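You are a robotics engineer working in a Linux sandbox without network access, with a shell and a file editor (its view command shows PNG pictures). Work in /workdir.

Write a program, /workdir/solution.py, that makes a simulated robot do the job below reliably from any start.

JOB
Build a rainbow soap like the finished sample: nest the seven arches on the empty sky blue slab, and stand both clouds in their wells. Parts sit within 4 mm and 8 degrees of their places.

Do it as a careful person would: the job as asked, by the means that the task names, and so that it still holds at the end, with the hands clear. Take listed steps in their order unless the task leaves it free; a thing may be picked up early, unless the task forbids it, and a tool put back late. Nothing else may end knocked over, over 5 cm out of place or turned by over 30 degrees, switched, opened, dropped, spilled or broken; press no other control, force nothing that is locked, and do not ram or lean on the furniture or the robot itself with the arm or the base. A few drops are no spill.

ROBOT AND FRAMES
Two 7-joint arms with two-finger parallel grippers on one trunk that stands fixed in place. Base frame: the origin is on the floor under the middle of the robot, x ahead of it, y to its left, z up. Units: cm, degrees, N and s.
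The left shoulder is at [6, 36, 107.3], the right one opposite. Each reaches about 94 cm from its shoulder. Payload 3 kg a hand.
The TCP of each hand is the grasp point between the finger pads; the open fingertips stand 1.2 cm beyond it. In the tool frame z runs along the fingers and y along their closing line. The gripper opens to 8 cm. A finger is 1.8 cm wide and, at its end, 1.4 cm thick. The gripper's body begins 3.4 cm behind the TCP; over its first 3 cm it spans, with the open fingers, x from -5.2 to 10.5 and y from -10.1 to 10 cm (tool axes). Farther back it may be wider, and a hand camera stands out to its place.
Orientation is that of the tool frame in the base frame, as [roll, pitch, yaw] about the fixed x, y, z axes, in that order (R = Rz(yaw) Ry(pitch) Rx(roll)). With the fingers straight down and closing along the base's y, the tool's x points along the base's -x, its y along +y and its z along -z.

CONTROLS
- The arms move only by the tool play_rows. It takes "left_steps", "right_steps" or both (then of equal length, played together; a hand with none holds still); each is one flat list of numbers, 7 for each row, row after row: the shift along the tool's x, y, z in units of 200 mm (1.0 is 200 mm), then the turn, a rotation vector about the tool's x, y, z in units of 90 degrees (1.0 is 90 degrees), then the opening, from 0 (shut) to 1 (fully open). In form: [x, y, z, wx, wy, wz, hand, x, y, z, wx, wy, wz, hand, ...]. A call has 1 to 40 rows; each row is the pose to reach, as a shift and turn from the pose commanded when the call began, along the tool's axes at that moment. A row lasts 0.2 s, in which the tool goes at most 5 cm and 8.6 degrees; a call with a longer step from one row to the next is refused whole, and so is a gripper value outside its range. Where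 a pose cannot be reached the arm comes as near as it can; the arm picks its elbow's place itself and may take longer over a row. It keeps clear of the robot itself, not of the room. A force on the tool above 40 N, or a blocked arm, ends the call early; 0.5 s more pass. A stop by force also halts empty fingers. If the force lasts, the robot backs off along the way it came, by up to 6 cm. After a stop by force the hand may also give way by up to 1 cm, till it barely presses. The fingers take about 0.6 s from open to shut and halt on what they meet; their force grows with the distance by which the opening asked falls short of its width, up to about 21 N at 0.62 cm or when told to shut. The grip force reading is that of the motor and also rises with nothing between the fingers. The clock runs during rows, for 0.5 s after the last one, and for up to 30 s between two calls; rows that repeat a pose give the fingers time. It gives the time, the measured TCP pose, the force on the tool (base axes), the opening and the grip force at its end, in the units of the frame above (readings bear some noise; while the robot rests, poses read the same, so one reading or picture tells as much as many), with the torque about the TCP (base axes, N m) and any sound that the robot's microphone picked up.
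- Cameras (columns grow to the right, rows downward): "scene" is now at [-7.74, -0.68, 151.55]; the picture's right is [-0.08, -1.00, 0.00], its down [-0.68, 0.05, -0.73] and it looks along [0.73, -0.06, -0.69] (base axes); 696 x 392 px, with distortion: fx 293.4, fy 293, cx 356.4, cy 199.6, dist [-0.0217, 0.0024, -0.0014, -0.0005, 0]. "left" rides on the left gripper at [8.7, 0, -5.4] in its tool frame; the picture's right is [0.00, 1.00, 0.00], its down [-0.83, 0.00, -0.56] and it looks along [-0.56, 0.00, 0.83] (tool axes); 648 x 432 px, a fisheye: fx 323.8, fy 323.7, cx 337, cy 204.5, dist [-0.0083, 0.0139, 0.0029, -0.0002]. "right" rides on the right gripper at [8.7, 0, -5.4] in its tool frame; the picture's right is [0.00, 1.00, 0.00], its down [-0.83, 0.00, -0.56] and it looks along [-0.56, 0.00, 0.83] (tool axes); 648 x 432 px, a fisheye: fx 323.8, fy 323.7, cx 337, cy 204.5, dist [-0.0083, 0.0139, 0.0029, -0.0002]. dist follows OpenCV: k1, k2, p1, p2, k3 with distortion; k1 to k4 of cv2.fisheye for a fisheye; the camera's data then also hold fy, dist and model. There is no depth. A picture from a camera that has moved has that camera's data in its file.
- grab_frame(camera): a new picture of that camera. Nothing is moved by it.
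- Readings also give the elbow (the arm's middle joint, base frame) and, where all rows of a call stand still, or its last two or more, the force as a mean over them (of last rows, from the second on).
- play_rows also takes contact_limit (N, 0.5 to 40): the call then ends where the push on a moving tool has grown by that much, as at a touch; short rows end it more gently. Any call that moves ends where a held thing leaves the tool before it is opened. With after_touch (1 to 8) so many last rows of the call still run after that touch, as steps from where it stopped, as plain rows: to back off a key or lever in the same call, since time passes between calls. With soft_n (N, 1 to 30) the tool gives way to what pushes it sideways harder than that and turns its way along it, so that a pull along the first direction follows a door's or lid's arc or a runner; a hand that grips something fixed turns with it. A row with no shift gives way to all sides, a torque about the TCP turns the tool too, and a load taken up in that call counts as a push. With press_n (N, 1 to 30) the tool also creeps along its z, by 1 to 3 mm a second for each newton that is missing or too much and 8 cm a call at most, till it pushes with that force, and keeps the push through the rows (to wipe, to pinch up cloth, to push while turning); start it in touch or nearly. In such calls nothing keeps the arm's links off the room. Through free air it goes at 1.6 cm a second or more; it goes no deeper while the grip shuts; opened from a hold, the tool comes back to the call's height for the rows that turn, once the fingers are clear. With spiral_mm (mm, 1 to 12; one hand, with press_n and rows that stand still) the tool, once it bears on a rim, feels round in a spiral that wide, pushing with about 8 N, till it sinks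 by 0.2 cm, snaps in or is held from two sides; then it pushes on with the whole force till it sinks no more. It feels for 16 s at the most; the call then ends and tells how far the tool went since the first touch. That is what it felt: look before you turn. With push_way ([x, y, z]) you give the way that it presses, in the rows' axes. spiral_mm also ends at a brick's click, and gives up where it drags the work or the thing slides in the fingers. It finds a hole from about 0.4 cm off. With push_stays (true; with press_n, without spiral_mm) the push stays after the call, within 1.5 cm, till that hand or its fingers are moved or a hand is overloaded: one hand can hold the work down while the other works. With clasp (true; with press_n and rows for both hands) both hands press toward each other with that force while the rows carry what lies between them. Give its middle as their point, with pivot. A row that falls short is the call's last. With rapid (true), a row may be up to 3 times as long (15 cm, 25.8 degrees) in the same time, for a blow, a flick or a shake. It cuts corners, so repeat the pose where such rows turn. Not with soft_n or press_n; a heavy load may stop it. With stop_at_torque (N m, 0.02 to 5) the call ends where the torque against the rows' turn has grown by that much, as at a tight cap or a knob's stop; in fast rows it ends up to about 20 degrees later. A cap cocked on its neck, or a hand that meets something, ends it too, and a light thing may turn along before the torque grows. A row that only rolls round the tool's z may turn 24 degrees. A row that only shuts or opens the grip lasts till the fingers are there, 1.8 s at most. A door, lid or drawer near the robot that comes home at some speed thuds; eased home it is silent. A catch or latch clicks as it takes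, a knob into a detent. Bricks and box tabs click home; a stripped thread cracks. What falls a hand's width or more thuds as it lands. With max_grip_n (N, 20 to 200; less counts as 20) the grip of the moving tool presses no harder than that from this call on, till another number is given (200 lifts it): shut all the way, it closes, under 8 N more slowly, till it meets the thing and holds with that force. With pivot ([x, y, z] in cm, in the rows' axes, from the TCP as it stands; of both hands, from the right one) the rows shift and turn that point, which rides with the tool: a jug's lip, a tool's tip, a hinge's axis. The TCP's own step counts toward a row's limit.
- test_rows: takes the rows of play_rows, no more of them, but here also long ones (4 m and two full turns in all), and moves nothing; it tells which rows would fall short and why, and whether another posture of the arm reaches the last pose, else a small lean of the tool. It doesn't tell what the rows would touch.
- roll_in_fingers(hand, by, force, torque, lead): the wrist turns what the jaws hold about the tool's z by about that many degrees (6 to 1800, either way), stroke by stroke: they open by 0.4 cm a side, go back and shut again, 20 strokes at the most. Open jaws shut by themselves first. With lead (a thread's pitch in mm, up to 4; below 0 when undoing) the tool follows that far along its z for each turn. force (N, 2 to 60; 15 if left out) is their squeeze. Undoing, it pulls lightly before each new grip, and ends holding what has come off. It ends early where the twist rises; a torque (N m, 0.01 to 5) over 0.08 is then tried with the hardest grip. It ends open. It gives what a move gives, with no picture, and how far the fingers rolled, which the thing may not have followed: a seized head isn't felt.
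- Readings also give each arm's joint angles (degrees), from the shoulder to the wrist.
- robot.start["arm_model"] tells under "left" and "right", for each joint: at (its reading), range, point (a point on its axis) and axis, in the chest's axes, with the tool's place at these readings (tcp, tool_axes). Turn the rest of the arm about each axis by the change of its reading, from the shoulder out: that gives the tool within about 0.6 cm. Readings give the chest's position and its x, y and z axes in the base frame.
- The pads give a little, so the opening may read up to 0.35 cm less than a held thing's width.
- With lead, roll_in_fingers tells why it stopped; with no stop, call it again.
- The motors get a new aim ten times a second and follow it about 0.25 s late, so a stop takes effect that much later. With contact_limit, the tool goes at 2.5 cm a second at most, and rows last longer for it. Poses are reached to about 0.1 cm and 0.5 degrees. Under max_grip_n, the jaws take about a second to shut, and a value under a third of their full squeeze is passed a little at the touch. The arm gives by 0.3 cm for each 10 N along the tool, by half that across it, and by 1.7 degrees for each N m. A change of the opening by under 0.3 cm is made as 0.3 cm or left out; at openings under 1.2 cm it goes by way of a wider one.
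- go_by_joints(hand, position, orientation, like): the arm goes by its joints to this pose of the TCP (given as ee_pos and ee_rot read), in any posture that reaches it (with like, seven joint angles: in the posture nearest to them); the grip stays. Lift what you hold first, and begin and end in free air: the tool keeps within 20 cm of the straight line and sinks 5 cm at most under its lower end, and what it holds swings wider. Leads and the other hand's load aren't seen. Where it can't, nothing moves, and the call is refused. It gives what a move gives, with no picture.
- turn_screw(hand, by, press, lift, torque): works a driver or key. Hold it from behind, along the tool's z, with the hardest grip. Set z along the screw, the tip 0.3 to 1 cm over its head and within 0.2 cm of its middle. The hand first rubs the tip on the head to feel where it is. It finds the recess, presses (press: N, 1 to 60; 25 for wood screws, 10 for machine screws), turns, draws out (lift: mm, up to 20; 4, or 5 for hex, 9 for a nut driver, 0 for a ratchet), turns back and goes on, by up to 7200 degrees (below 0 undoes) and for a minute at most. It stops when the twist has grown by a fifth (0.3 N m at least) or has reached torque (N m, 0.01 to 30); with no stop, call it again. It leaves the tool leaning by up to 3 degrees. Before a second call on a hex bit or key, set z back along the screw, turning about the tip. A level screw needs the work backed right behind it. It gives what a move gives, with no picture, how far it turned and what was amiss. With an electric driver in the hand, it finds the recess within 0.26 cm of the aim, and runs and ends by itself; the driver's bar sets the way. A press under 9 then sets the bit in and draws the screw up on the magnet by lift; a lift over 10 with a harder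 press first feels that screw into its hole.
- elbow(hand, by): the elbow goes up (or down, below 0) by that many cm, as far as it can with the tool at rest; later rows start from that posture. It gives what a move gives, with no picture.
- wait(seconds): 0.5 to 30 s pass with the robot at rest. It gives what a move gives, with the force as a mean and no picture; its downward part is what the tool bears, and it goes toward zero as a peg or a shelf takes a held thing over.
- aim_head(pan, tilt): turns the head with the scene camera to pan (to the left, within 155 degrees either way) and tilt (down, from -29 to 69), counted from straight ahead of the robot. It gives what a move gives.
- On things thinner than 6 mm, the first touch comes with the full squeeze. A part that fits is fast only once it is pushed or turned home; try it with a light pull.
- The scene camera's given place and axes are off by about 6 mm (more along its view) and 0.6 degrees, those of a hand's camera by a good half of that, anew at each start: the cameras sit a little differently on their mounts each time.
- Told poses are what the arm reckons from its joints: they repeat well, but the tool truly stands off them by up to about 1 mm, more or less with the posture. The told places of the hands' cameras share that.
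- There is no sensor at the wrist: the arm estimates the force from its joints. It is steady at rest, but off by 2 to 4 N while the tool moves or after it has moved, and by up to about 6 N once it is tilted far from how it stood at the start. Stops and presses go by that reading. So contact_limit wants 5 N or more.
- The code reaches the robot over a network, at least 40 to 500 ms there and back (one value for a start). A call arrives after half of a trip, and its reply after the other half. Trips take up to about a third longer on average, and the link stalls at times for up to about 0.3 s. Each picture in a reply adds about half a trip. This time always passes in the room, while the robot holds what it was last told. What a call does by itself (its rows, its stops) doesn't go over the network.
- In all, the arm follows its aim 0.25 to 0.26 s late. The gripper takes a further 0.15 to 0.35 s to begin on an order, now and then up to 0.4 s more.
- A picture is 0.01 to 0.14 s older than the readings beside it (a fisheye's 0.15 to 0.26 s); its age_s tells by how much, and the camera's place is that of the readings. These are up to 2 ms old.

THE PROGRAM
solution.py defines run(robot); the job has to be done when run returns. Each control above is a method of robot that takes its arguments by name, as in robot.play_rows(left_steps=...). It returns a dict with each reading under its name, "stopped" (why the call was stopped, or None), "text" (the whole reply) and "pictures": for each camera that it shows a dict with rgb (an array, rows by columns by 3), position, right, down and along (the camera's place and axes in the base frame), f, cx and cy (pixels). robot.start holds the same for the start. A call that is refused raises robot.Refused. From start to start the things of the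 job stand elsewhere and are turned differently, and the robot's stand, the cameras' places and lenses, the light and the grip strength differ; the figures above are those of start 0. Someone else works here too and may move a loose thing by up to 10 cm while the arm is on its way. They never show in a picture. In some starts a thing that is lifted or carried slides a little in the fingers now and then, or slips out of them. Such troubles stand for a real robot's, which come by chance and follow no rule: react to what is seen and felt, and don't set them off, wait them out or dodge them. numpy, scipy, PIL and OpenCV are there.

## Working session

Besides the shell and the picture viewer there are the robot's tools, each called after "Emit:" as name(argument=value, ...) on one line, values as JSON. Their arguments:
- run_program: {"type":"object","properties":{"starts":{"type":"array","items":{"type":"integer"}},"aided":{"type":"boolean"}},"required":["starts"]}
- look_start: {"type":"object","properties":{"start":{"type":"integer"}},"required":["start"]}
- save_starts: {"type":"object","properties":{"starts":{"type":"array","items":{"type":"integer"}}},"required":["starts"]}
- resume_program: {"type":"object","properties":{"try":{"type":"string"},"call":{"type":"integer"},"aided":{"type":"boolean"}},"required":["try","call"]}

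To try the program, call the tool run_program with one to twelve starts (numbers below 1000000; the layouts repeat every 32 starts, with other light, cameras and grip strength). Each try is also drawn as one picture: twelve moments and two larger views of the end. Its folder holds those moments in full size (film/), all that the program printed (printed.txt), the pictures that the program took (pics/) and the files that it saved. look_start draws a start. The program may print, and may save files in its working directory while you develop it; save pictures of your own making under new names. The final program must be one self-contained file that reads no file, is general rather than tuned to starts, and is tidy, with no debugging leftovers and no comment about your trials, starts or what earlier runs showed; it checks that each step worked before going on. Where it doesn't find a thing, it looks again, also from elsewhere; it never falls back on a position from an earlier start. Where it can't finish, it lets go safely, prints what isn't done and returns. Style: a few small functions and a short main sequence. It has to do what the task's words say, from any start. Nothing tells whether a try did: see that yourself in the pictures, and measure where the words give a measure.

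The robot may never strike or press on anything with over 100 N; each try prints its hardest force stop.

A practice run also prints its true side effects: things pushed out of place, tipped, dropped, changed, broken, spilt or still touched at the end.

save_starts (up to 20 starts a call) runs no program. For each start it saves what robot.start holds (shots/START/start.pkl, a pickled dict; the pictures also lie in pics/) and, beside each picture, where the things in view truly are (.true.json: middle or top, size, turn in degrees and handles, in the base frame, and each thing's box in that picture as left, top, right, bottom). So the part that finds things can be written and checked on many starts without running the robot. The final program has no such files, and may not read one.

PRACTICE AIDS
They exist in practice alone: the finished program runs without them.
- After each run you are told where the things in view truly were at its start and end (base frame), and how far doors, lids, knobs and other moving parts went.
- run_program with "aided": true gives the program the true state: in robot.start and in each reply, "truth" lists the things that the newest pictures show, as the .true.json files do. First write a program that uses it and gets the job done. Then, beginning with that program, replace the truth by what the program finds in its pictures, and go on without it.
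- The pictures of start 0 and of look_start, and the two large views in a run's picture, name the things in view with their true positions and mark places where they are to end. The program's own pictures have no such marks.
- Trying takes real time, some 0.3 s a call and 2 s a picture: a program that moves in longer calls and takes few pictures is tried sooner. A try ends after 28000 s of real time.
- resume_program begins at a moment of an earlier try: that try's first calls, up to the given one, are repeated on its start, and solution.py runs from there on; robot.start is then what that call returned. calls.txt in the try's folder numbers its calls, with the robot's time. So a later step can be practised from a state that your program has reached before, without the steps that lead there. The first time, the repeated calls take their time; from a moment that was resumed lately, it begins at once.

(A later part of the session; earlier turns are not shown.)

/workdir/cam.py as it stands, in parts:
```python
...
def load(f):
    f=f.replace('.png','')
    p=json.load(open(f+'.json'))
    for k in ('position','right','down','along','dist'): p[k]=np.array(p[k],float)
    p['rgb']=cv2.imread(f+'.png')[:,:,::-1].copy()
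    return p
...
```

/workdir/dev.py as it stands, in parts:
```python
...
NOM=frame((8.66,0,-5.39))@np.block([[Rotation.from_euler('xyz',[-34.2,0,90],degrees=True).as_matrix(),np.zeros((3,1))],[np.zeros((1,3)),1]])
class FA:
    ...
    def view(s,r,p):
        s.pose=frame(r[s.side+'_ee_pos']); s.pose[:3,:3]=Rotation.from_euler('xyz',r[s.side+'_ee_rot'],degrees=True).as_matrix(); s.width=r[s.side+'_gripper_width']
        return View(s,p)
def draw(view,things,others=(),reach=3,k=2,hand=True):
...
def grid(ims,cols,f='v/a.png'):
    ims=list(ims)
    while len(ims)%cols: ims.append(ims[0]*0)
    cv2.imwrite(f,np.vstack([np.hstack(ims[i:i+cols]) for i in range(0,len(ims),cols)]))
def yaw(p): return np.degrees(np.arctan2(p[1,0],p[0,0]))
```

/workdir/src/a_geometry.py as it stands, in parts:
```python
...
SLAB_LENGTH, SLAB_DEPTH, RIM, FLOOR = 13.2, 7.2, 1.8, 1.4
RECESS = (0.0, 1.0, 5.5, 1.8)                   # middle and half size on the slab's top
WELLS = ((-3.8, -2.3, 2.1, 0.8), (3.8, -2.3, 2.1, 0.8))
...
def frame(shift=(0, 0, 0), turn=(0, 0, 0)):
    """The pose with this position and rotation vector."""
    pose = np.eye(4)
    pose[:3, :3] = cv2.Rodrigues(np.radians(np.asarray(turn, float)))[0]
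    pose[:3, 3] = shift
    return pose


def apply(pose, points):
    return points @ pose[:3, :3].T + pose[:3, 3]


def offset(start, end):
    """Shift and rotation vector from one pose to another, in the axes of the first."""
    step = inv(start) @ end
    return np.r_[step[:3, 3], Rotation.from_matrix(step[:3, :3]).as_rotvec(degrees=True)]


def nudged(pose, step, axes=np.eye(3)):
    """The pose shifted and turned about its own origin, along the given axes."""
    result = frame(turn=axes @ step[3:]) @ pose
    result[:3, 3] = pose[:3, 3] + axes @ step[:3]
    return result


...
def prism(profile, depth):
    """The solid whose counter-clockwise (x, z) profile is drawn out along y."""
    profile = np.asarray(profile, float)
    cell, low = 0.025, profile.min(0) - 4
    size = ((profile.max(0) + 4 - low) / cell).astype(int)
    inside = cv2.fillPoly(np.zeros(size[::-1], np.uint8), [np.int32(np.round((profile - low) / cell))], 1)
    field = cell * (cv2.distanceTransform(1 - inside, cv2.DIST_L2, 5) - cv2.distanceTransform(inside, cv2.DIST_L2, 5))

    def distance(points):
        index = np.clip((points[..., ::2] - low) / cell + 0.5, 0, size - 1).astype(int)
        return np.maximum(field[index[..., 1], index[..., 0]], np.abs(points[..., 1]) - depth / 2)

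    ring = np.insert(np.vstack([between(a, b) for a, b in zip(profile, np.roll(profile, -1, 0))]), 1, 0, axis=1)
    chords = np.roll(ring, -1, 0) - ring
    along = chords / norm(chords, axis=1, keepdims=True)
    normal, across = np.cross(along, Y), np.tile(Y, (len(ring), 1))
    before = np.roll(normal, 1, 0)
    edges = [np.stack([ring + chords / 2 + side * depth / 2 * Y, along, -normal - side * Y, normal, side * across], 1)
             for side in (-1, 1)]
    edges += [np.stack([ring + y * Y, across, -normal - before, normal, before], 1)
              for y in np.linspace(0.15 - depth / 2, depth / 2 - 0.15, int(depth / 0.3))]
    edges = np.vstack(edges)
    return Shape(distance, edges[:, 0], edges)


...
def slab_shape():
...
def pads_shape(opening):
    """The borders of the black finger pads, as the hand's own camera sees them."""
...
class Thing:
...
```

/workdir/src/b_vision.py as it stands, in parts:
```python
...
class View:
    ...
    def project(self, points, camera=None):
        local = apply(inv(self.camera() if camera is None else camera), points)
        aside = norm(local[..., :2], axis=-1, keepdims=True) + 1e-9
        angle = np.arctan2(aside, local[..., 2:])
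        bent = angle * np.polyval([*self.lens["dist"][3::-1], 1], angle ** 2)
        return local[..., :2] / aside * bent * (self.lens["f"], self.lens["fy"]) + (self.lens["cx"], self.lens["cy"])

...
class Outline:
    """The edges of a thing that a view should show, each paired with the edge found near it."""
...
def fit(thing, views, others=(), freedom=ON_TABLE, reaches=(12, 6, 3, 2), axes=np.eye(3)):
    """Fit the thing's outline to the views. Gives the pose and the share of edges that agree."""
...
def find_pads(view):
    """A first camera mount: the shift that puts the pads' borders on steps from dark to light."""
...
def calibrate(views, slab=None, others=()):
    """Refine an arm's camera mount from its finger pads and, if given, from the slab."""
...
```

View /workdir/v/a.png

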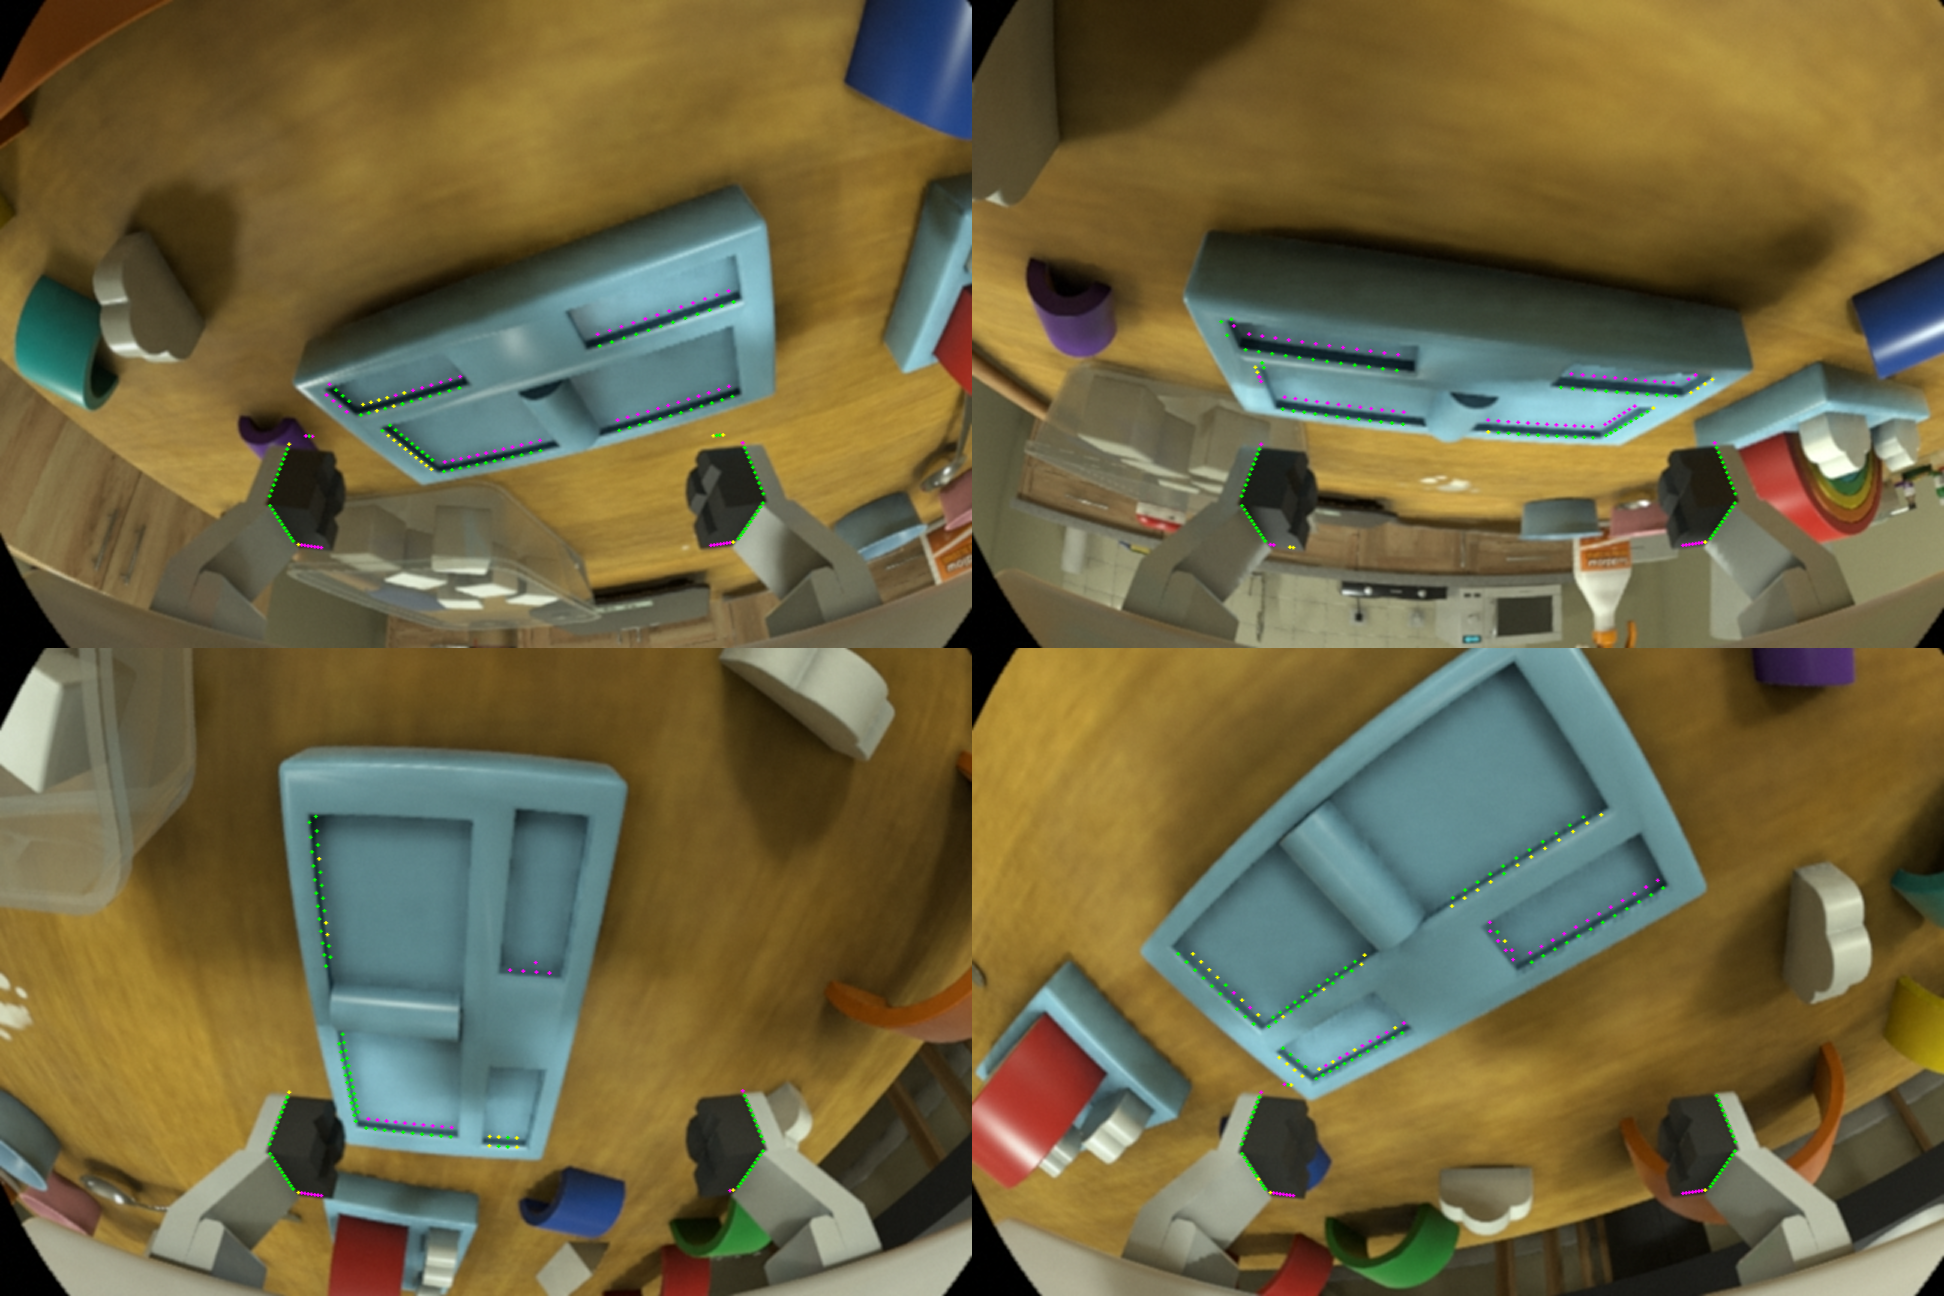

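```bash
cd /workdir; sed -i 's/np.cross(along, Y), np.tile/np.cross(Y, along), np.tile/' src/a_geometry.py
cat > ba.py <<'E'
from dev import *
from scipy.optimize import least_squares
sets=[]
S=pickle.load(open('runs/007_start5/shots.pkl','rb')); a=FA(); sets.append((a,[a.view(s['read'],s['pictures']['right']) for s in S[:10]],Thing('slab','sky',slab_shape(),frame((79.2,-8.5,76),-85*Z))))
S=pickle.load(open('runs/006_start2/shots.pkl','rb')); a=FA(); sets.append((a,[a.view(s['read'],s['pictures']['right']) for s in S[1:6]],Thing('slab','sky',slab_shape(),frame((78.8,-16,76),-77*Z))))
for a,V,slab in sets:
    find_pads(V[0]); calibrate(V[:1]); slab.pose=fit(slab,V)[0]; print(calibrate(V,slab),offset(NOM,a.mount),slab.pose[:3,3],yaw(slab.pose))
names=dict(L=(0,SLAB_LENGTH/2,1),rx=(0,RECESS[2],1),wo=(0,WELLS[1][0]+WELLS[1][2],1),wi=(0,WELLS[1][0]-WELLS[1][2],1),D=(1,SLAB_DEPTH/2,1),r1=(1,RECESS[1]+RECESS[3],0),r0=(1,RECESS[1]-RECESS[3],0),w1=(1,WELLS[1][1]+WELLS[1][3],0),w0=(1,WELLS[1][1]-WELLS[1][3],0),rim=(2,RIM,0),floor=(2,FLOOR,0))
pe=pads_shape(8).edges[:,0]
pn=dict(px=(0,pe[:,0].max(),0),nx=(0,pe[:,0].min(),0),far=(1,pe[:,1].max(),1),top=(2,pe[:,2].min(),0),tip=(2,pe[:,2].max(),0))
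def deform(P,names,d,extra=0):
    Q=P.copy()
    for (ax,val,sym),e in zip(names.values(),d):
        m=np.abs((np.abs(P[:,ax]) if sym else P[:,ax])-val-(extra if ax==1 else 0))<1e-4
        Q[m,ax]+=e*(np.sign(P[m,ax]) if sym else 1)
    return Q
O=[[(Outline(v,slab,[v.hand],4),Outline(v,Thing('pads',None,pads_shape(v.opening),v.tool),[],4)) for v in V] for a,V,slab in sets]
def res(x):
    d,e=x[:len(names)],x[len(names):len(names)+5]; r=[]
    for k,((a,V,slab),oo) in enumerate(zip(sets,O)):
        y=x[len(names)+5+10*k:][:10]; M=nudged(a.mount,y[:6]); P=nudged(slab.pose,np.r_[y[6:9],0,0,y[9]])
        for o,p in oo:
            v=o.view
            r.append(((v.project(apply(P,deform(o.points,names,d)),v.tool@M)-o.targets)*o.normals).sum(1))
            r.append(((v.project(deform(p.points,pn,e,v.opening/2-4),M)-p.targets)*p.normals).sum(1))
    return np.r_[np.hstack(r),e[-1]*1000,(e[0]+e[1])*1000]
s=least_squares(res,np.zeros(len(names)+25),loss='cauchy',f_scale=.7,diff_step=None,x_scale=.1)
for (n,v),d in zip({**names,**pn}.items(),s.x): print(n,round(v[1]+d,3),round(d,3))
for k,(a,V,slab) in enumerate(sets):
    y=s.x[len(names)+5+10*k:][:10]; print(offset(NOM,nudged(a.mount,y[:6])),nudged(a.mount,y[:6])[:3,3],slab.pose[:3,3]+y[6:9],yaw(slab.pose)+y[9])
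print(np.median(np.abs(s.fun)))
a,V,slab=sets[0]
grid([draw(v,[slab,Thing('pads',None,pads_shape(v.opening),v.tool)],k=1.5) for v in (V[2],V[3],V[5],V[7])],2)
E
python3 ba.py
```

```text
0.7841074020319303 [-0.302 -0.158  0.116 -0.192  0.189 -0.103] [79.26  -8.449 75.997] -84.76722004929638
0.6672091131000814 [ 0.342 -0.065 -0.472  0.089 -0.106 -0.154] [ 78.988 -15.931  75.992] -76.80859666803728
L 6.567 -0.033
rx 5.399 -0.101
wo 5.728 -0.172
wi 1.646 -0.054
D 3.569 -0.031
r1 2.929 0.129
r0 -0.554 0.246
w1 -1.405 0.095
w0 -2.902 0.198
rim 1.518 -0.282
floor 1.218 -0.182
px 0.955 0.085
nx -0.955 -0.085
far 4.875 -0.045
top -0.582 0.018
tip 1.2 0.0
[-0.255 -0.117  0.199 -0.183  0.023 -0.146] [ 8.645 -0.255 -5.16 ] [79.191 -8.443 76.288] -84.66637522586038
[ 0.394 -0.075 -0.382 -0.082 -0.28   0.379] [ 8.937  0.394 -5.664] [ 78.817 -15.89   76.291] -77.59893560905819
0.21251278416451766
```

```bash
cd /workdir && ls -la . src runs && cat src/a_geometry.py
```

```text
.:
total 80
drwxr-xr-x  8 agent agent 4096 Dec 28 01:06 .
drwxr-xr-x 22 root  root  4096 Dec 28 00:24 ..
-rw-r--r--  1 agent agent 2523 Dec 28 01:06 ba.py
-rw-r--r--  1 agent agent 1563 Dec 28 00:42 cam.py
-rw-r--r--  1 agent agent 1437 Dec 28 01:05 dev.py
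-rw-r--r--  1 agent agent 1440 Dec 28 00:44 devarm.py
-rw-r--r--  1 agent agent  452 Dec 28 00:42 m2.py
-rw-r--r--  1 agent agent  244 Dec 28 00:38 mont.py
-rw-r--r--  1 agent agent  564 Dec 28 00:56 mp.py
drwxr-xr-x  2 agent agent 4096 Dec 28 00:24 pics
drwxr-xr-x  8 agent agent 4096 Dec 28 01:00 runs
drwxr-xr-x 24 agent agent 4096 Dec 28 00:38 shots
-rw-r--r--  1 agent agent 2712 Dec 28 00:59 solution.py
drwxr-xr-x  2 agent agent 4096 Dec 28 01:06 src
drwxr-xr-x  3 agent agent 4096 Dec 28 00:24 start0
-rw-r--r--  1 agent agent  720 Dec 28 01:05 t.py
-rw-r--r--  1 agent agent  554 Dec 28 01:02 t2.py
-rw-r--r--  1 agent agent  758 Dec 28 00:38 tab.py
-rw-r--r--  1 agent agent  244 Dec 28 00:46 truth.py
drwxr-xr-x  2 agent agent 4096 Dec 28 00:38 v

runs:
total 32
drwxr-xr-x 8 agent agent 4096 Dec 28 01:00 .
drwxr-xr-x 8 agent agent 4096 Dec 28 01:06 ..
drwxr-xr-x 3 agent agent 4096 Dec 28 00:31 002_start1
drwxr-xr-x 4 agent agent 4096 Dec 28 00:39 004_start0
drwxr-xr-x 4 agent agent 4096 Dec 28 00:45 005_start0
drwxr-xr-x 4 agent agent 4096 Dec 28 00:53 006_start2
drwxr-xr-x 4 agent agent 4096 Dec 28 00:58 007_start5
drwxr-xr-x 4 agent agent 4096 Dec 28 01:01 008_start5

src:
total 28
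drwxr-xr-x 2 agent agent  4096 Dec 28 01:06 .
drwxr-xr-x 8 agent agent  4096 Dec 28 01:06 ..
-rw-r--r-- 1 agent agent 10468 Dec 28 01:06 a_geometry.py
-rw-r--r-- 1 agent agent  7851 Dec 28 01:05 b_vision.py
"""Build the rainbow soap: nest seven arches on the empty slab, then stand two clouds in its wells.

Things are found by colour in the hand cameras and measured by fitting their outlines.
Lengths are in cm and angles in degrees. A pose is a 4 x 4 matrix. A thing's own frame has
its origin in the middle of its foot, x along its length, y along its depth and z up.
"""
from itertools import product

import cv2
import numpy as np
from numpy.linalg import inv, norm
from scipy.ndimage import gaussian_filter, map_coordinates, maximum_filter
from scipy.spatial import Delaunay
from scipy.spatial.transform import Rotation

# The soap.
RADII = dict(purple=1.40, blue=2.06, teal=2.72, green=3.38, yellow=4.04, orange=4.70, red=5.36)
WALL, DEPTH = 0.6, 3.4                          # of every arch
CLOUD_LENGTH, CLOUD_DEPTH = 4.0, 1.4
SLAB_LENGTH, SLAB_DEPTH, RIM, FLOOR = 13.2, 7.2, 1.8, 1.4
RECESS = (0.0, 1.0, 5.5, 1.8)                   # middle and half size on the slab's top
WELLS = ((-3.8, -2.3, 2.1, 0.8), (3.8, -2.3, 2.1, 0.8))

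# Ranges of hue and saturation, once the table top is balanced to WOOD.
WOOD = np.array([1.0, 0.76, 0.35])
COLOURS = dict(red=(-15, 14, 0.3, 1), orange=(14, 31, 0.4, 1), yellow=(45, 70, 0.45, 1),
               green=(85, 145, 0.25, 1), teal=(148, 183, 0.35, 1), blue=(210, 245, 0.3, 1),
               purple=(248, 325, 0.2, 1), sky=(120, 210, 0.04, 0.6), white=(-30, 150, 0, 0.45))

# The robot.
TIP = 1.2                                       # fingertips beyond the TCP
OPEN = 8.0
ARM_LENGTH, WRIST_BACK, WRIST_ASIDE = 71.9, 20.7, 8.8
X, Y, Z = np.eye(3)


# ---------------------------------------------------------------- poses

def frame(shift=(0, 0, 0), turn=(0, 0, 0)):
    """The pose with this position and rotation vector."""
    pose = np.eye(4)
    pose[:3, :3] = cv2.Rodrigues(np.radians(np.asarray(turn, float)))[0]
    pose[:3, 3] = shift
    return pose


def apply(pose, points):
    return points @ pose[:3, :3].T + pose[:3, 3]


def offset(start, end):
    """Shift and rotation vector from one pose to another, in the axes of the first."""
    step = inv(start) @ end
    return np.r_[step[:3, 3], Rotation.from_matrix(step[:3, :3]).as_rotvec(degrees=True)]


def nudged(pose, step, axes=np.eye(3)):
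    """The pose shifted and turned about its own origin, along the given axes."""
    result = frame(turn=axes @ step[3:]) @ pose
    result[:3, 3] = pose[:3, 3] + axes @ step[:3]
    return result


def raised(pose, height):
    return frame(height * Z) @ pose


def pointing_down(position, yaw, lean=0):
    """A tool pose whose camera looks towards yaw; the fingers lean that way too."""
    return frame(position, yaw * Z) @ frame(turn=(180 - lean) * Y)


# ---------------------------------------------------------------- shapes

class Shape:
    """A solid: its signed distance, points on its surface and the edges to look for.

    An edge sample holds five vectors: its point, its direction, a direction into the solid
    and the normals of its two faces. With no second normal it is the border of a dark face.
    """

    def __init__(self, distance, points, edges=np.zeros((0, 5, 3))):
        self.distance, self.points, self.edges = distance, points, edges
        self.middle = (points.min(0) + points.max(0)) / 2
        self.radius = norm(points - self.middle, axis=1).max()

    def joined(self, other, pose):
        """This shape with another one standing on it."""
        back = inv(pose)
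        return Shape(lambda p: np.minimum(self.distance(p), other.distance(apply(back, p))),
                     np.vstack([self.points, apply(pose, other.points)]), self.edges)


def between(start, end, spacing=0.35):
    """Evenly spaced points from start up to, but without, end."""
    return np.linspace(start, end, int(norm(np.subtract(end, start)) / spacing) + 1, endpoint=False)


def arc(x, z, radius, start, end):
    angles = np.radians(np.linspace(start, end, int(abs(end - start) / 6) + 1))
    return np.c_[x + radius * np.cos(angles), z + radius * np.sin(angles)]


def prism(profile, depth):
    """The solid whose counter-clockwise (x, z) profile is drawn out along y."""
    profile = np.asarray(profile, float)
    cell, low = 0.025, profile.min(0) - 4
    size = ((profile.max(0) + 4 - low) / cell).astype(int)
    inside = cv2.fillPoly(np.zeros(size[::-1], np.uint8), [np.int32(np.round((profile - low) / cell))], 1)
    field = cell * (cv2.distanceTransform(1 - inside, cv2.DIST_L2, 5) - cv2.distanceTransform(inside, cv2.DIST_L2, 5))

    def distance(points):
        index = np.clip((points[..., ::2] - low) / cell + 0.5, 0, size - 1).astype(int)
        return np.maximum(field[index[..., 1], index[..., 0]], np.abs(points[..., 1]) - depth / 2)

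    ring = np.insert(np.vstack([between(a, b) for a, b in zip(profile, np.roll(profile, -1, 0))]), 1, 0, axis=1)
    chords = np.roll(ring, -1, 0) - ring
    along = chords / norm(chords, axis=1, keepdims=True)
    normal, across = np.cross(Y, along), np.tile(Y, (len(ring), 1))
    before = np.roll(normal, 1, 0)
    edges = [np.stack([ring + chords / 2 + side * depth / 2 * Y, along, -normal - side * Y, normal, side * across], 1)
             for side in (-1, 1)]
    edges += [np.stack([ring + y * Y, across, -normal - before, normal, before], 1)
              for y in np.linspace(0.15 - depth / 2, depth / 2 - 0.15, int(depth / 0.3))]
    edges = np.vstack(edges)
    return Shape(distance, edges[:, 0], edges)


def dark_border(start, end, inward, normal, spacing=0.35):
    points = between(start, end, spacing)[1:]
    along = np.subtract(end, start) / norm(np.subtract(end, start))
    return np.array([[point, along, inward, normal, np.zeros(3)] for point in points])


def box_distance(points, boxes):
    """Distance to the nearest of some boxes, each given by its low and high corner."""
    points = points[..., None, :]
    return np.maximum(boxes[:, 0] - points, points - boxes[:, 1]).max(-1).min(-1)


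def block(length, depth, height):
    return prism([(-length / 2, 0), (length / 2, 0), (length / 2, height), (-length / 2, height)], depth)


def arch_shape(radius):
    return prism(np.vstack([arc(0, 0, radius, 0, 180), arc(0, 0, radius - WALL, 180, 0)]), DEPTH)


def cloud_shape():
    lobes = [arc(1.15, 1.1, 0.85, 0, 90), arc(0, 1.55, 1.15, 24, 156), arc(-1.15, 1.1, 0.85, 90, 180)]
    return prism(np.vstack([[(-CLOUD_LENGTH / 2, 0), (CLOUD_LENGTH / 2, 0)], *lobes]), CLOUD_DEPTH)


def slab_shape():
    solid = block(SLAB_LENGTH, SLAB_DEPTH, RIM)
    holes = np.array([[(x - a, y - b, FLOOR), (x + a, y + b, RIM + 9)] for x, y, a, b in (RECESS, *WELLS)])
    walls = []
    for (x0, y0, _), (x1, y1, _) in holes:
        for z, inward in ((RIM, -Z), (FLOOR, Z)):
            walls += [dark_border((x0, y0, z), (x1, y0, z), inward, Y), dark_border((x0, y1, z), (x1, y1, z), inward, -Y),
                      dark_border((x0, y0, z), (x0, y1, z), inward, X), dark_border((x1, y0, z), (x1, y1, z), inward, -X)]
    walls = np.vstack(walls)
    walls = walls[np.abs(walls[:, 0, 0]) > 1.2]           # the core breaks the walls in the middle
    return Shape(lambda p: np.maximum(solid.distance(p), -box_distance(p, holes)), solid.points,
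                 np.vstack([solid.edges, walls]))


def sample_shape():
    """The finished soap, made alike on both sides so that its facing does not matter."""
    shape = block(SLAB_LENGTH, SLAB_DEPTH, RIM)
    shape = shape.joined(prism(arc(0, 0, RADII["red"], 0, 180), DEPTH + 2 * RECESS[1]), frame(FLOOR * Z))
    for (x, y, _, _), side in product(WELLS, (-1, 1)):
        shape = shape.joined(cloud_shape(), frame((x, side * y, FLOOR)))
    return shape


def hand_shape(opening):
    """Fingers, body, side box and camera in the tool frame."""
    y = opening / 2
    finger = np.array([[(-0.9, y, -0.7), (0.9, y + 1.4, TIP)], [(-1, y + 0.8, -1.4), (1, y + 2.0, -0.6)],
                       [(-1.1, y + 0.8, -3.4), (1.1, y + 2.7, -1.3)]])
    boxes = np.vstack([finger, np.sort(finger * (1, -1, 1), axis=1),
                       [[(-2.1, -10.3, -5), (2.1, 10.3, -3.4)], [(-2.9, -10.3, -12), (2.9, 10.3, -5)],
                        [(-5.3, -2, -9), (-2, 2, -4.4)], [(7.2, -1.8, -9), (10.8, 1.8, -4.8)]]])
    corners = np.array([corner for box in boxes for corner in product(*box.T)])
    return Shape(lambda p: box_distance(p, boxes), corners), Shape(lambda p: box_distance(p, boxes[:-1]), corners[:-8])


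def pads_shape(opening):
    """The borders of the black finger pads, as the hand's own camera sees them."""
    x, top, edges = 0.87, -0.6, []
    for side in (-1, 1):
        near, far = side * (opening / 2 + 0.2), side * (opening / 2 + 0.92)
        edges += [dark_border((x, near, TIP), (x, far, TIP), -Z, X, 0.08),
                  dark_border((-x, near, top), (-x, far, top), X, -Z, 0.08),
                  dark_border((x, far, TIP), (x, far, top), -side * Y, X, 0.15),
                  dark_border((x, far, top), (-x, far, top), -side * Y, -Z, 0.15)]
    edges = np.vstack(edges)
    return Shape(lambda p: np.ones(p.shape[:-1]), edges[:, 0], edges)


class Thing:
    def __init__(self, name, colour, shape, pose=None):
        self.name, self.colour, self.shape, self.pose = name, colour, shape, pose

    def at(self, pose):
        return Thing(self.name, self.colour, self.shape, pose)

    def points(self):
        return apply(self.pose, self.shape.points)

    def gap(self, others):
        """How near the other things come; below zero they reach into this one."""
        back = inv(self.pose)
        return min([self.shape.distance(apply(back @ other.pose, other.shape.points)).min() for other in others] + [4])

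    def hides(self, points, eye, margin):
        """Which of the points lie behind this thing, or within margin of that, as seen from eye."""
        back, middle, radius = inv(self.pose), self.shape.middle, self.shape.radius + 0.3
        points, eye = apply(back, points), apply(back, eye)
        length = norm(eye - points, axis=1)
        rays = (eye - points) / length[:, None]
        nearest = ((middle - points) * rays).sum(1)
        close = norm(points + nearest[:, None] * rays - middle, axis=1) < radius
        way = np.clip(nearest[close, None] + np.arange(-radius, radius, 0.3), 0.1, length[close, None])
        hidden = np.zeros(len(points), bool)
        hidden[close] = self.shape.distance(points[close, None] + way[..., None] * rays[close, None]).min(1) < margin
        return hidden
```

```bash
cd /workdir && cat src/b_vision.py && cat dev.py && cat ba.py && cat truth.py && cat devarm.py
```

```text
# ---------------------------------------------------------------- seeing

class View:
    """One picture of a hand camera, with the tool pose and the opening at which it was taken."""

    def __init__(self, arm, picture):
        self.arm, self.lens, self.tool, self.opening = arm, picture, arm.pose, arm.width
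        self.rgb = cv2.GaussianBlur(np.float32(picture["rgb"]) / 255, (0, 0), 0.8)
        self.hsv = cv2.cvtColor(self.rgb * np.float32(arm.balance), cv2.COLOR_RGB2HSV)
        self.hand = Thing("hand", None, hand_shape(self.opening)[1], self.tool)

    def camera(self):
        return self.tool @ self.arm.mount

    def project(self, points, camera=None):
        local = apply(inv(self.camera() if camera is None else camera), points)
        aside = norm(local[..., :2], axis=-1, keepdims=True) + 1e-9
        angle = np.arctan2(aside, local[..., 2:])
        bent = angle * np.polyval([*self.lens["dist"][3::-1], 1], angle ** 2)
        return local[..., :2] / aside * bent * (self.lens["f"], self.lens["fy"]) + (self.lens["cx"], self.lens["cy"])

    def shows(self, pixels, margin=4):
        height, width = self.rgb.shape[:2]
        in_circle = norm(pixels - (self.lens["cx"], self.lens["cy"]), axis=-1) < 1.02 * self.lens["f"]
        return in_circle & ((pixels > margin) & (pixels < (width - margin, height - margin))).all(-1)

    @staticmethod
    def read(image, pixels):
        return cv2.remap(image, np.float32(pixels), None, cv2.INTER_LINEAR, borderMode=cv2.BORDER_REPLICATE)

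    def has_colour(self, colour, pixels):
        pixels = np.clip(np.round(pixels).astype(int), 0, np.array(self.hsv.shape[1::-1]) - 1)
        hue, saturation, _ = np.moveaxis(self.hsv[pixels[..., 1], pixels[..., 0]], -1, 0)
        low, high, palest, deepest = COLOURS[colour]
        found = ((hue - low) % 360 <= high - low) & (saturation >= palest) & (saturation <= deepest)
        return found | (saturation < 0.08) if colour == "white" else found


class Outline:
    """The edges of a thing that a view should show, each paired with the edge found near it."""

    def __init__(self, view, thing, others, reach):
        self.view, eye = view, view.camera()[:3, 3]
        edges = thing.shape.edges
        sight = apply(inv(thing.pose), eye) - edges[:, 0]
        facing = np.einsum("nij,nj->ni", edges[:, 3:], sight) / norm(sight, axis=1, keepdims=True)
        edges = edges[np.where(edges[:, 4].any(1), facing.prod(1) < 0, facing[:, 0] > 0.2)]
        self.whole = len(edges)
        points = apply(thing.pose, edges[:, 0])
        seen = view.shows(view.project(points))
        for other in (thing, *others):
            seen[seen] = ~other.hides(points[seen], eye, -0.06 if other is thing else 0.12)
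        edges = edges[seen]
        self.count = len(edges)
        self.points, self.normals, self.targets = edges[:, 0], np.zeros((0, 2)), np.zeros((0, 2))
        self.dark = ~edges[:, 4].any(1)
        if self.count:
            self.search(thing, edges, reach)

    def search(self, thing, edges, reach):
        """Look along each edge's normal, up to reach pixels, for the step in colour."""
        pixels, ahead, inner = (self.view.project(apply(thing.pose, edges[:, 0] + step))
                                for step in (0, 0.02 * edges[:, 1], 0.02 * edges[:, 2]))
        normals = (ahead - pixels)[:, ::-1] * (1, -1)
        normals *= np.sign(((pixels - inner) * normals).sum(1, keepdims=True)) / (norm(normals, axis=1, keepdims=True) + 1e-9)
        way = np.arange(-reach - 2.5, reach + 2.6, 0.5)
        probes = pixels[:, None] + way[:, None] * normals[:, None]
        colours = self.view.read(self.view.rgb, probes)
        change = colours[:, 2:] - colours[:, :-2]
        strength = np.where(self.dark[:, None], change.sum(2) / 3 ** 0.5, norm(change, axis=2))
        score = strength[:, 4:-4] * np.exp(-0.5 * (way[5:-5] / reach) ** 2)
        score *= (strength[:, 4:-4] >= strength[:, 3:-5]) & (strength[:, 4:-4] > strength[:, 5:-3])
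        if thing.colour:
            own = self.view.has_colour(thing.colour, probes)
            score *= self.dark[:, None] | (own[:, :-10] & ~own[:, 10:])
        best, rows = score.argmax(1), np.arange(len(edges))
        before, peak, after = (strength[rows, best + k] for k in (3, 4, 5))
        where = way[best + 5] + 0.25 * (after - before) / np.maximum(2 * peak - before - after, 1e-6)
        found = score[rows, best] > 0.012
        self.points, self.normals, self.dark = self.points[found], normals[found], self.dark[found]
        self.targets = (pixels + where[:, None] * normals)[found]

    def misfit(self, pose, camera=None):
        """Pixels by which the edges, with the thing at this pose, stand outside those found."""
        return ((self.view.project(apply(pose, self.points), camera) - self.targets) * self.normals).sum(1)


def solve(misfit, prior, freedom, scale):
    """Robust least squares for a small step; freedom is the spread allowed about the prior."""
    freedom = np.asarray(freedom, float)
    free, step = np.flatnonzero(freedom), np.zeros(len(freedom))
    errors, stiffness = misfit(step), freedom[free] ** -2
    slopes = np.array([misfit(0.01 * unit) - errors for unit in np.eye(len(step))[free]]).T / 0.01
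    for _ in range(5):
        weighted = slopes.T / (1 + ((errors + slopes @ step[free]) / scale) ** 2)
        step[free] = np.linalg.solve(weighted @ slopes + np.diag(stiffness), stiffness * prior[free] - weighted @ errors)
    return step


ON_TABLE = (2, 2, 0, 0, 0, 30)


def fit(thing, views, others=(), freedom=ON_TABLE, reaches=(12, 6, 3, 2), axes=np.eye(3)):
    """Fit the thing's outline to the views. Gives the pose and the share of edges that agree."""
    pose, total = thing.pose, np.zeros(6)
    for reach in reaches:
        outlines = [Outline(view, thing.at(pose), [view.hand, *others], reach) for view in views]
        step = solve(lambda s: np.hstack([line.misfit(nudged(pose, s, axes)) for line in outlines]),
                     -total, freedom, reach / 3)
        pose, total = nudged(pose, step, axes), total + step
    agreeing = sum((np.abs(line.misfit(pose)) < 1.5).sum() for line in outlines)
    return pose, agreeing / max(sum(line.count for line in outlines), 0.3 * outlines[0].whole)


def find_pads(view):
    """A first camera mount: the shift that puts the pads' borders on steps from dark to light."""
    edges = pads_shape(view.opening).edges
    shifts = np.array(list(product(np.arange(-0.9, 0.91, 0.1), repeat=3)))
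    light = np.log(view.rgb.mean(2) + 0.05)
    outer, inner = (view.read(light, view.project(edges[:, 0] + depth * edges[:, 2] - shifts[:, None], view.arm.mount))
                    for depth in (-0.15, 0.15))
    view.arm.mount = frame(shifts[np.clip(outer - inner, -0.5, 0.5).mean(1).argmax()]) @ view.arm.mount


def calibrate(views, slab=None, others=()):
    """Refine an arm's camera mount from its finger pads and, if given, from the slab."""
    arm, total = views[0].arm, np.zeros(12)
    freedom = (0.3,) * 3 + (0.3,) * 3 + ((1, 1, 1, 0, 0, 5) if slab else (0,) * 6)
    for reach in (5, 3, 2, 2):
        pads = [Outline(view, Thing("pads", None, pads_shape(view.opening), view.tool), [], reach) for view in views]
        slabs = [Outline(view, slab, [view.hand, *others], 2 * reach) for view in views if slab]

        def misfit(step):
            mount = nudged(arm.mount, step[:6])
            return np.hstack([line.misfit(np.eye(4), mount) for line in pads]
                             + [line.misfit(nudged(slab.pose, step[6:]), line.view.tool @ mount) for line in slabs])

        step = solve(misfit, -total, freedom, reach / 3)
        arm.mount, total = nudged(arm.mount, step[:6]), total + step
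        if slab:
            slab.pose = nudged(slab.pose, step[6:])
    return np.mean(np.abs(misfit(np.zeros(12))) < 1.5)
import pickle,glob,sys,json
exec(''.join(open(f).read() for f in ['src/a_geometry.py','src/b_vision.py']))
np.set_printoptions(precision=3,suppress=True,linewidth=200)
NOM=frame((8.66,0,-5.39))@np.block([[Rotation.from_euler('xyz',[-34.2,0,90],degrees=True).as_matrix(),np.zeros((3,1))],[np.zeros((1,3)),1]])
class FA:
    def __init__(s,side='right'): s.mount=NOM.copy(); s.balance=np.ones(3); s.side=side
    def view(s,r,p):
        s.pose=frame(r[s.side+'_ee_pos']); s.pose[:3,:3]=Rotation.from_euler('xyz',r[s.side+'_ee_rot'],degrees=True).as_matrix(); s.width=r[s.side+'_gripper_width']
        return View(s,p)
def draw(view,things,others=(),reach=3,k=2,hand=True):
    im=cv2.resize(view.lens['rgb'][:,:,::-1].copy(),None,fx=k,fy=k,interpolation=cv2.INTER_CUBIC)
    for t in things:
        o=Outline(view,t,([view.hand] if t.name!='pads' else [])+[x for x in others if x is not t],reach)
        if not len(o.points): continue
        m=o.misfit(t.pose)
        for p,e in zip(view.project(apply(t.pose,o.points)),m):
            cv2.circle(im,tuple(np.int32(((p+.5)*k-.5)*16)),20,(0,255,0) if abs(e)<.75 else (0,255,255) if abs(e)<1.5 else (255,0,255),-1,cv2.LINE_AA,4)
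    return im
def grid(ims,cols,f='v/a.png'):
    ims=list(ims)
    while len(ims)%cols: ims.append(ims[0]*0)
    cv2.imwrite(f,np.vstack([np.hstack(ims[i:i+cols]) for i in range(0,len(ims),cols)]))
def yaw(p): return np.degrees(np.arctan2(p[1,0],p[0,0]))
from dev import *
from scipy.optimize import least_squares
sets=[]
S=pickle.load(open('runs/007_start5/shots.pkl','rb')); a=FA(); sets.append((a,[a.view(s['read'],s['pictures']['right']) for s in S[:10]],Thing('slab','sky',slab_shape(),frame((79.2,-8.5,76),-85*Z))))
S=pickle.load(open('runs/006_start2/shots.pkl','rb')); a=FA(); sets.append((a,[a.view(s['read'],s['pictures']['right']) for s in S[1:6]],Thing('slab','sky',slab_shape(),frame((78.8,-16,76),-77*Z))))
for a,V,slab in sets:
    find_pads(V[0]); calibrate(V[:1]); slab.pose=fit(slab,V)[0]; print(calibrate(V,slab),offset(NOM,a.mount),slab.pose[:3,3],yaw(slab.pose))
names=dict(L=(0,SLAB_LENGTH/2,1),rx=(0,RECESS[2],1),wo=(0,WELLS[1][0]+WELLS[1][2],1),wi=(0,WELLS[1][0]-WELLS[1][2],1),D=(1,SLAB_DEPTH/2,1),r1=(1,RECESS[1]+RECESS[3],0),r0=(1,RECESS[1]-RECESS[3],0),w1=(1,WELLS[1][1]+WELLS[1][3],0),w0=(1,WELLS[1][1]-WELLS[1][3],0),rim=(2,RIM,0),floor=(2,FLOOR,0))
pe=pads_shape(8).edges[:,0]
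pn=dict(px=(0,pe[:,0].max(),0),nx=(0,pe[:,0].min(),0),far=(1,pe[:,1].max(),1),top=(2,pe[:,2].min(),0),tip=(2,pe[:,2].max(),0))
def deform(P,names,d,extra=0):
    Q=P.copy()
    for (ax,val,sym),e in zip(names.values(),d):
        m=np.abs((np.abs(P[:,ax]) if sym else P[:,ax])-val-(extra if ax==1 else 0))<1e-4
        Q[m,ax]+=e*(np.sign(P[m,ax]) if sym else 1)
    return Q
O=[[(Outline(v,slab,[v.hand],4),Outline(v,Thing('pads',None,pads_shape(v.opening),v.tool),[],4)) for v in V] for a,V,slab in sets]
def res(x):
    d,e=x[:len(names)],x[len(names):len(names)+5]; r=[]
    for k,((a,V,slab),oo) in enumerate(zip(sets,O)):
        y=x[len(names)+5+10*k:][:10]; M=nudged(a.mount,y[:6]); P=nudged(slab.pose,np.r_[y[6:9],0,0,y[9]])
        for o,p in oo:
            v=o.view
            r.append(((v.project(apply(P,deform(o.points,names,d)),v.tool@M)-o.targets)*o.normals).sum(1))
            r.append(((v.project(deform(p.points,pn,e,v.opening/2-4),M)-p.targets)*p.normals).sum(1))
    return np.r_[np.hstack(r),e[-1]*1000,(e[0]+e[1])*1000]
s=least_squares(res,np.zeros(len(names)+25),loss='cauchy',f_scale=.7,diff_step=None,x_scale=.1)
for (n,v),d in zip({**names,**pn}.items(),s.x): print(n,round(v[1]+d,3),round(d,3))
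for k,(a,V,slab) in enumerate(sets):
    y=s.x[len(names)+5+10*k:][:10]; print(offset(NOM,nudged(a.mount,y[:6])),nudged(a.mount,y[:6])[:3,3],slab.pose[:3,3]+y[6:9],yaw(slab.pose)+y[9])
print(np.median(np.abs(s.fun)))
a,V,slab=sets[0]
grid([draw(v,[slab,Thing('pads',None,pads_shape(v.opening),v.tool)],k=1.5) for v in (V[2],V[3],V[5],V[7])],2)
import json,numpy as np
def things(s):
    T={}
    for c in ['scene','left','right']:
        for t in json.load(open(f'shots/{s}/pics/000_{c}.true.json'))['things']:
            T[(t['name'],tuple(t['centre']))]=t
    return list(T.values())
import numpy as np, pickle
from scipy.spatial.transform import Rotation as Rot
def down(yaw,lean=0):
    return Rot.from_euler('z',yaw,degrees=True).as_matrix()@Rot.from_euler('y',-lean,degrees=True).as_matrix()@np.diag([-1.,1,-1])
class Arm:
    def __init__(s,robot,name):
        s.robot,s.name=robot,name; s.g=1; s.read(robot.start)
    def read(s,r):
        s.r=r; s.p=np.array(r[s.name+'_ee_pos']); s.R=Rot.from_euler('xyz',r[s.name+'_ee_rot'],degrees=True).as_matrix()
    def go(s,p,R,step=4,hold=2,**k):
        p=np.array(p,float)
        d=s.R.T@(p-s.p); w=Rot.from_matrix(s.R.T@R).as_rotvec(degrees=True)
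        n=int(max(np.linalg.norm(d)/step,np.linalg.norm(w)/8))+1
        rows=[list(d*i/n/20)+list(w*i/n/90)+[s.g] for i in range(1,n+1)]
        rows+= [rows[-1]]*hold
        r=s.robot.play_rows(**{s.name+'_steps':[float(x) for row in rows for x in row]},**k)
        s.read(r)
        print(s.name,'go',p,'err',(s.p-p).round(2),Rot.from_matrix(s.R@R.T).as_rotvec(degrees=True).round(2),r['stopped'],'F',r[s.name+'_ft_force'],[l for l in r['text'].split('\n') if 'reach' in l or 'sound' in l])
        return r
    def grip(s,w,**k):
        s.g=w/8
        r=s.robot.play_rows(**{s.name+'_steps':[0,0,0,0,0,0,s.g]*2},**k); s.read(r)
        print(s.name,'grip',w,r[s.name+'_gripper_width'],r[s.name+'_finger_force'],r['time'])
SHOTS=[]
def shot(robot,cam):
    r=robot.grab_frame(camera=cam); SHOTS.append(r); return r
```

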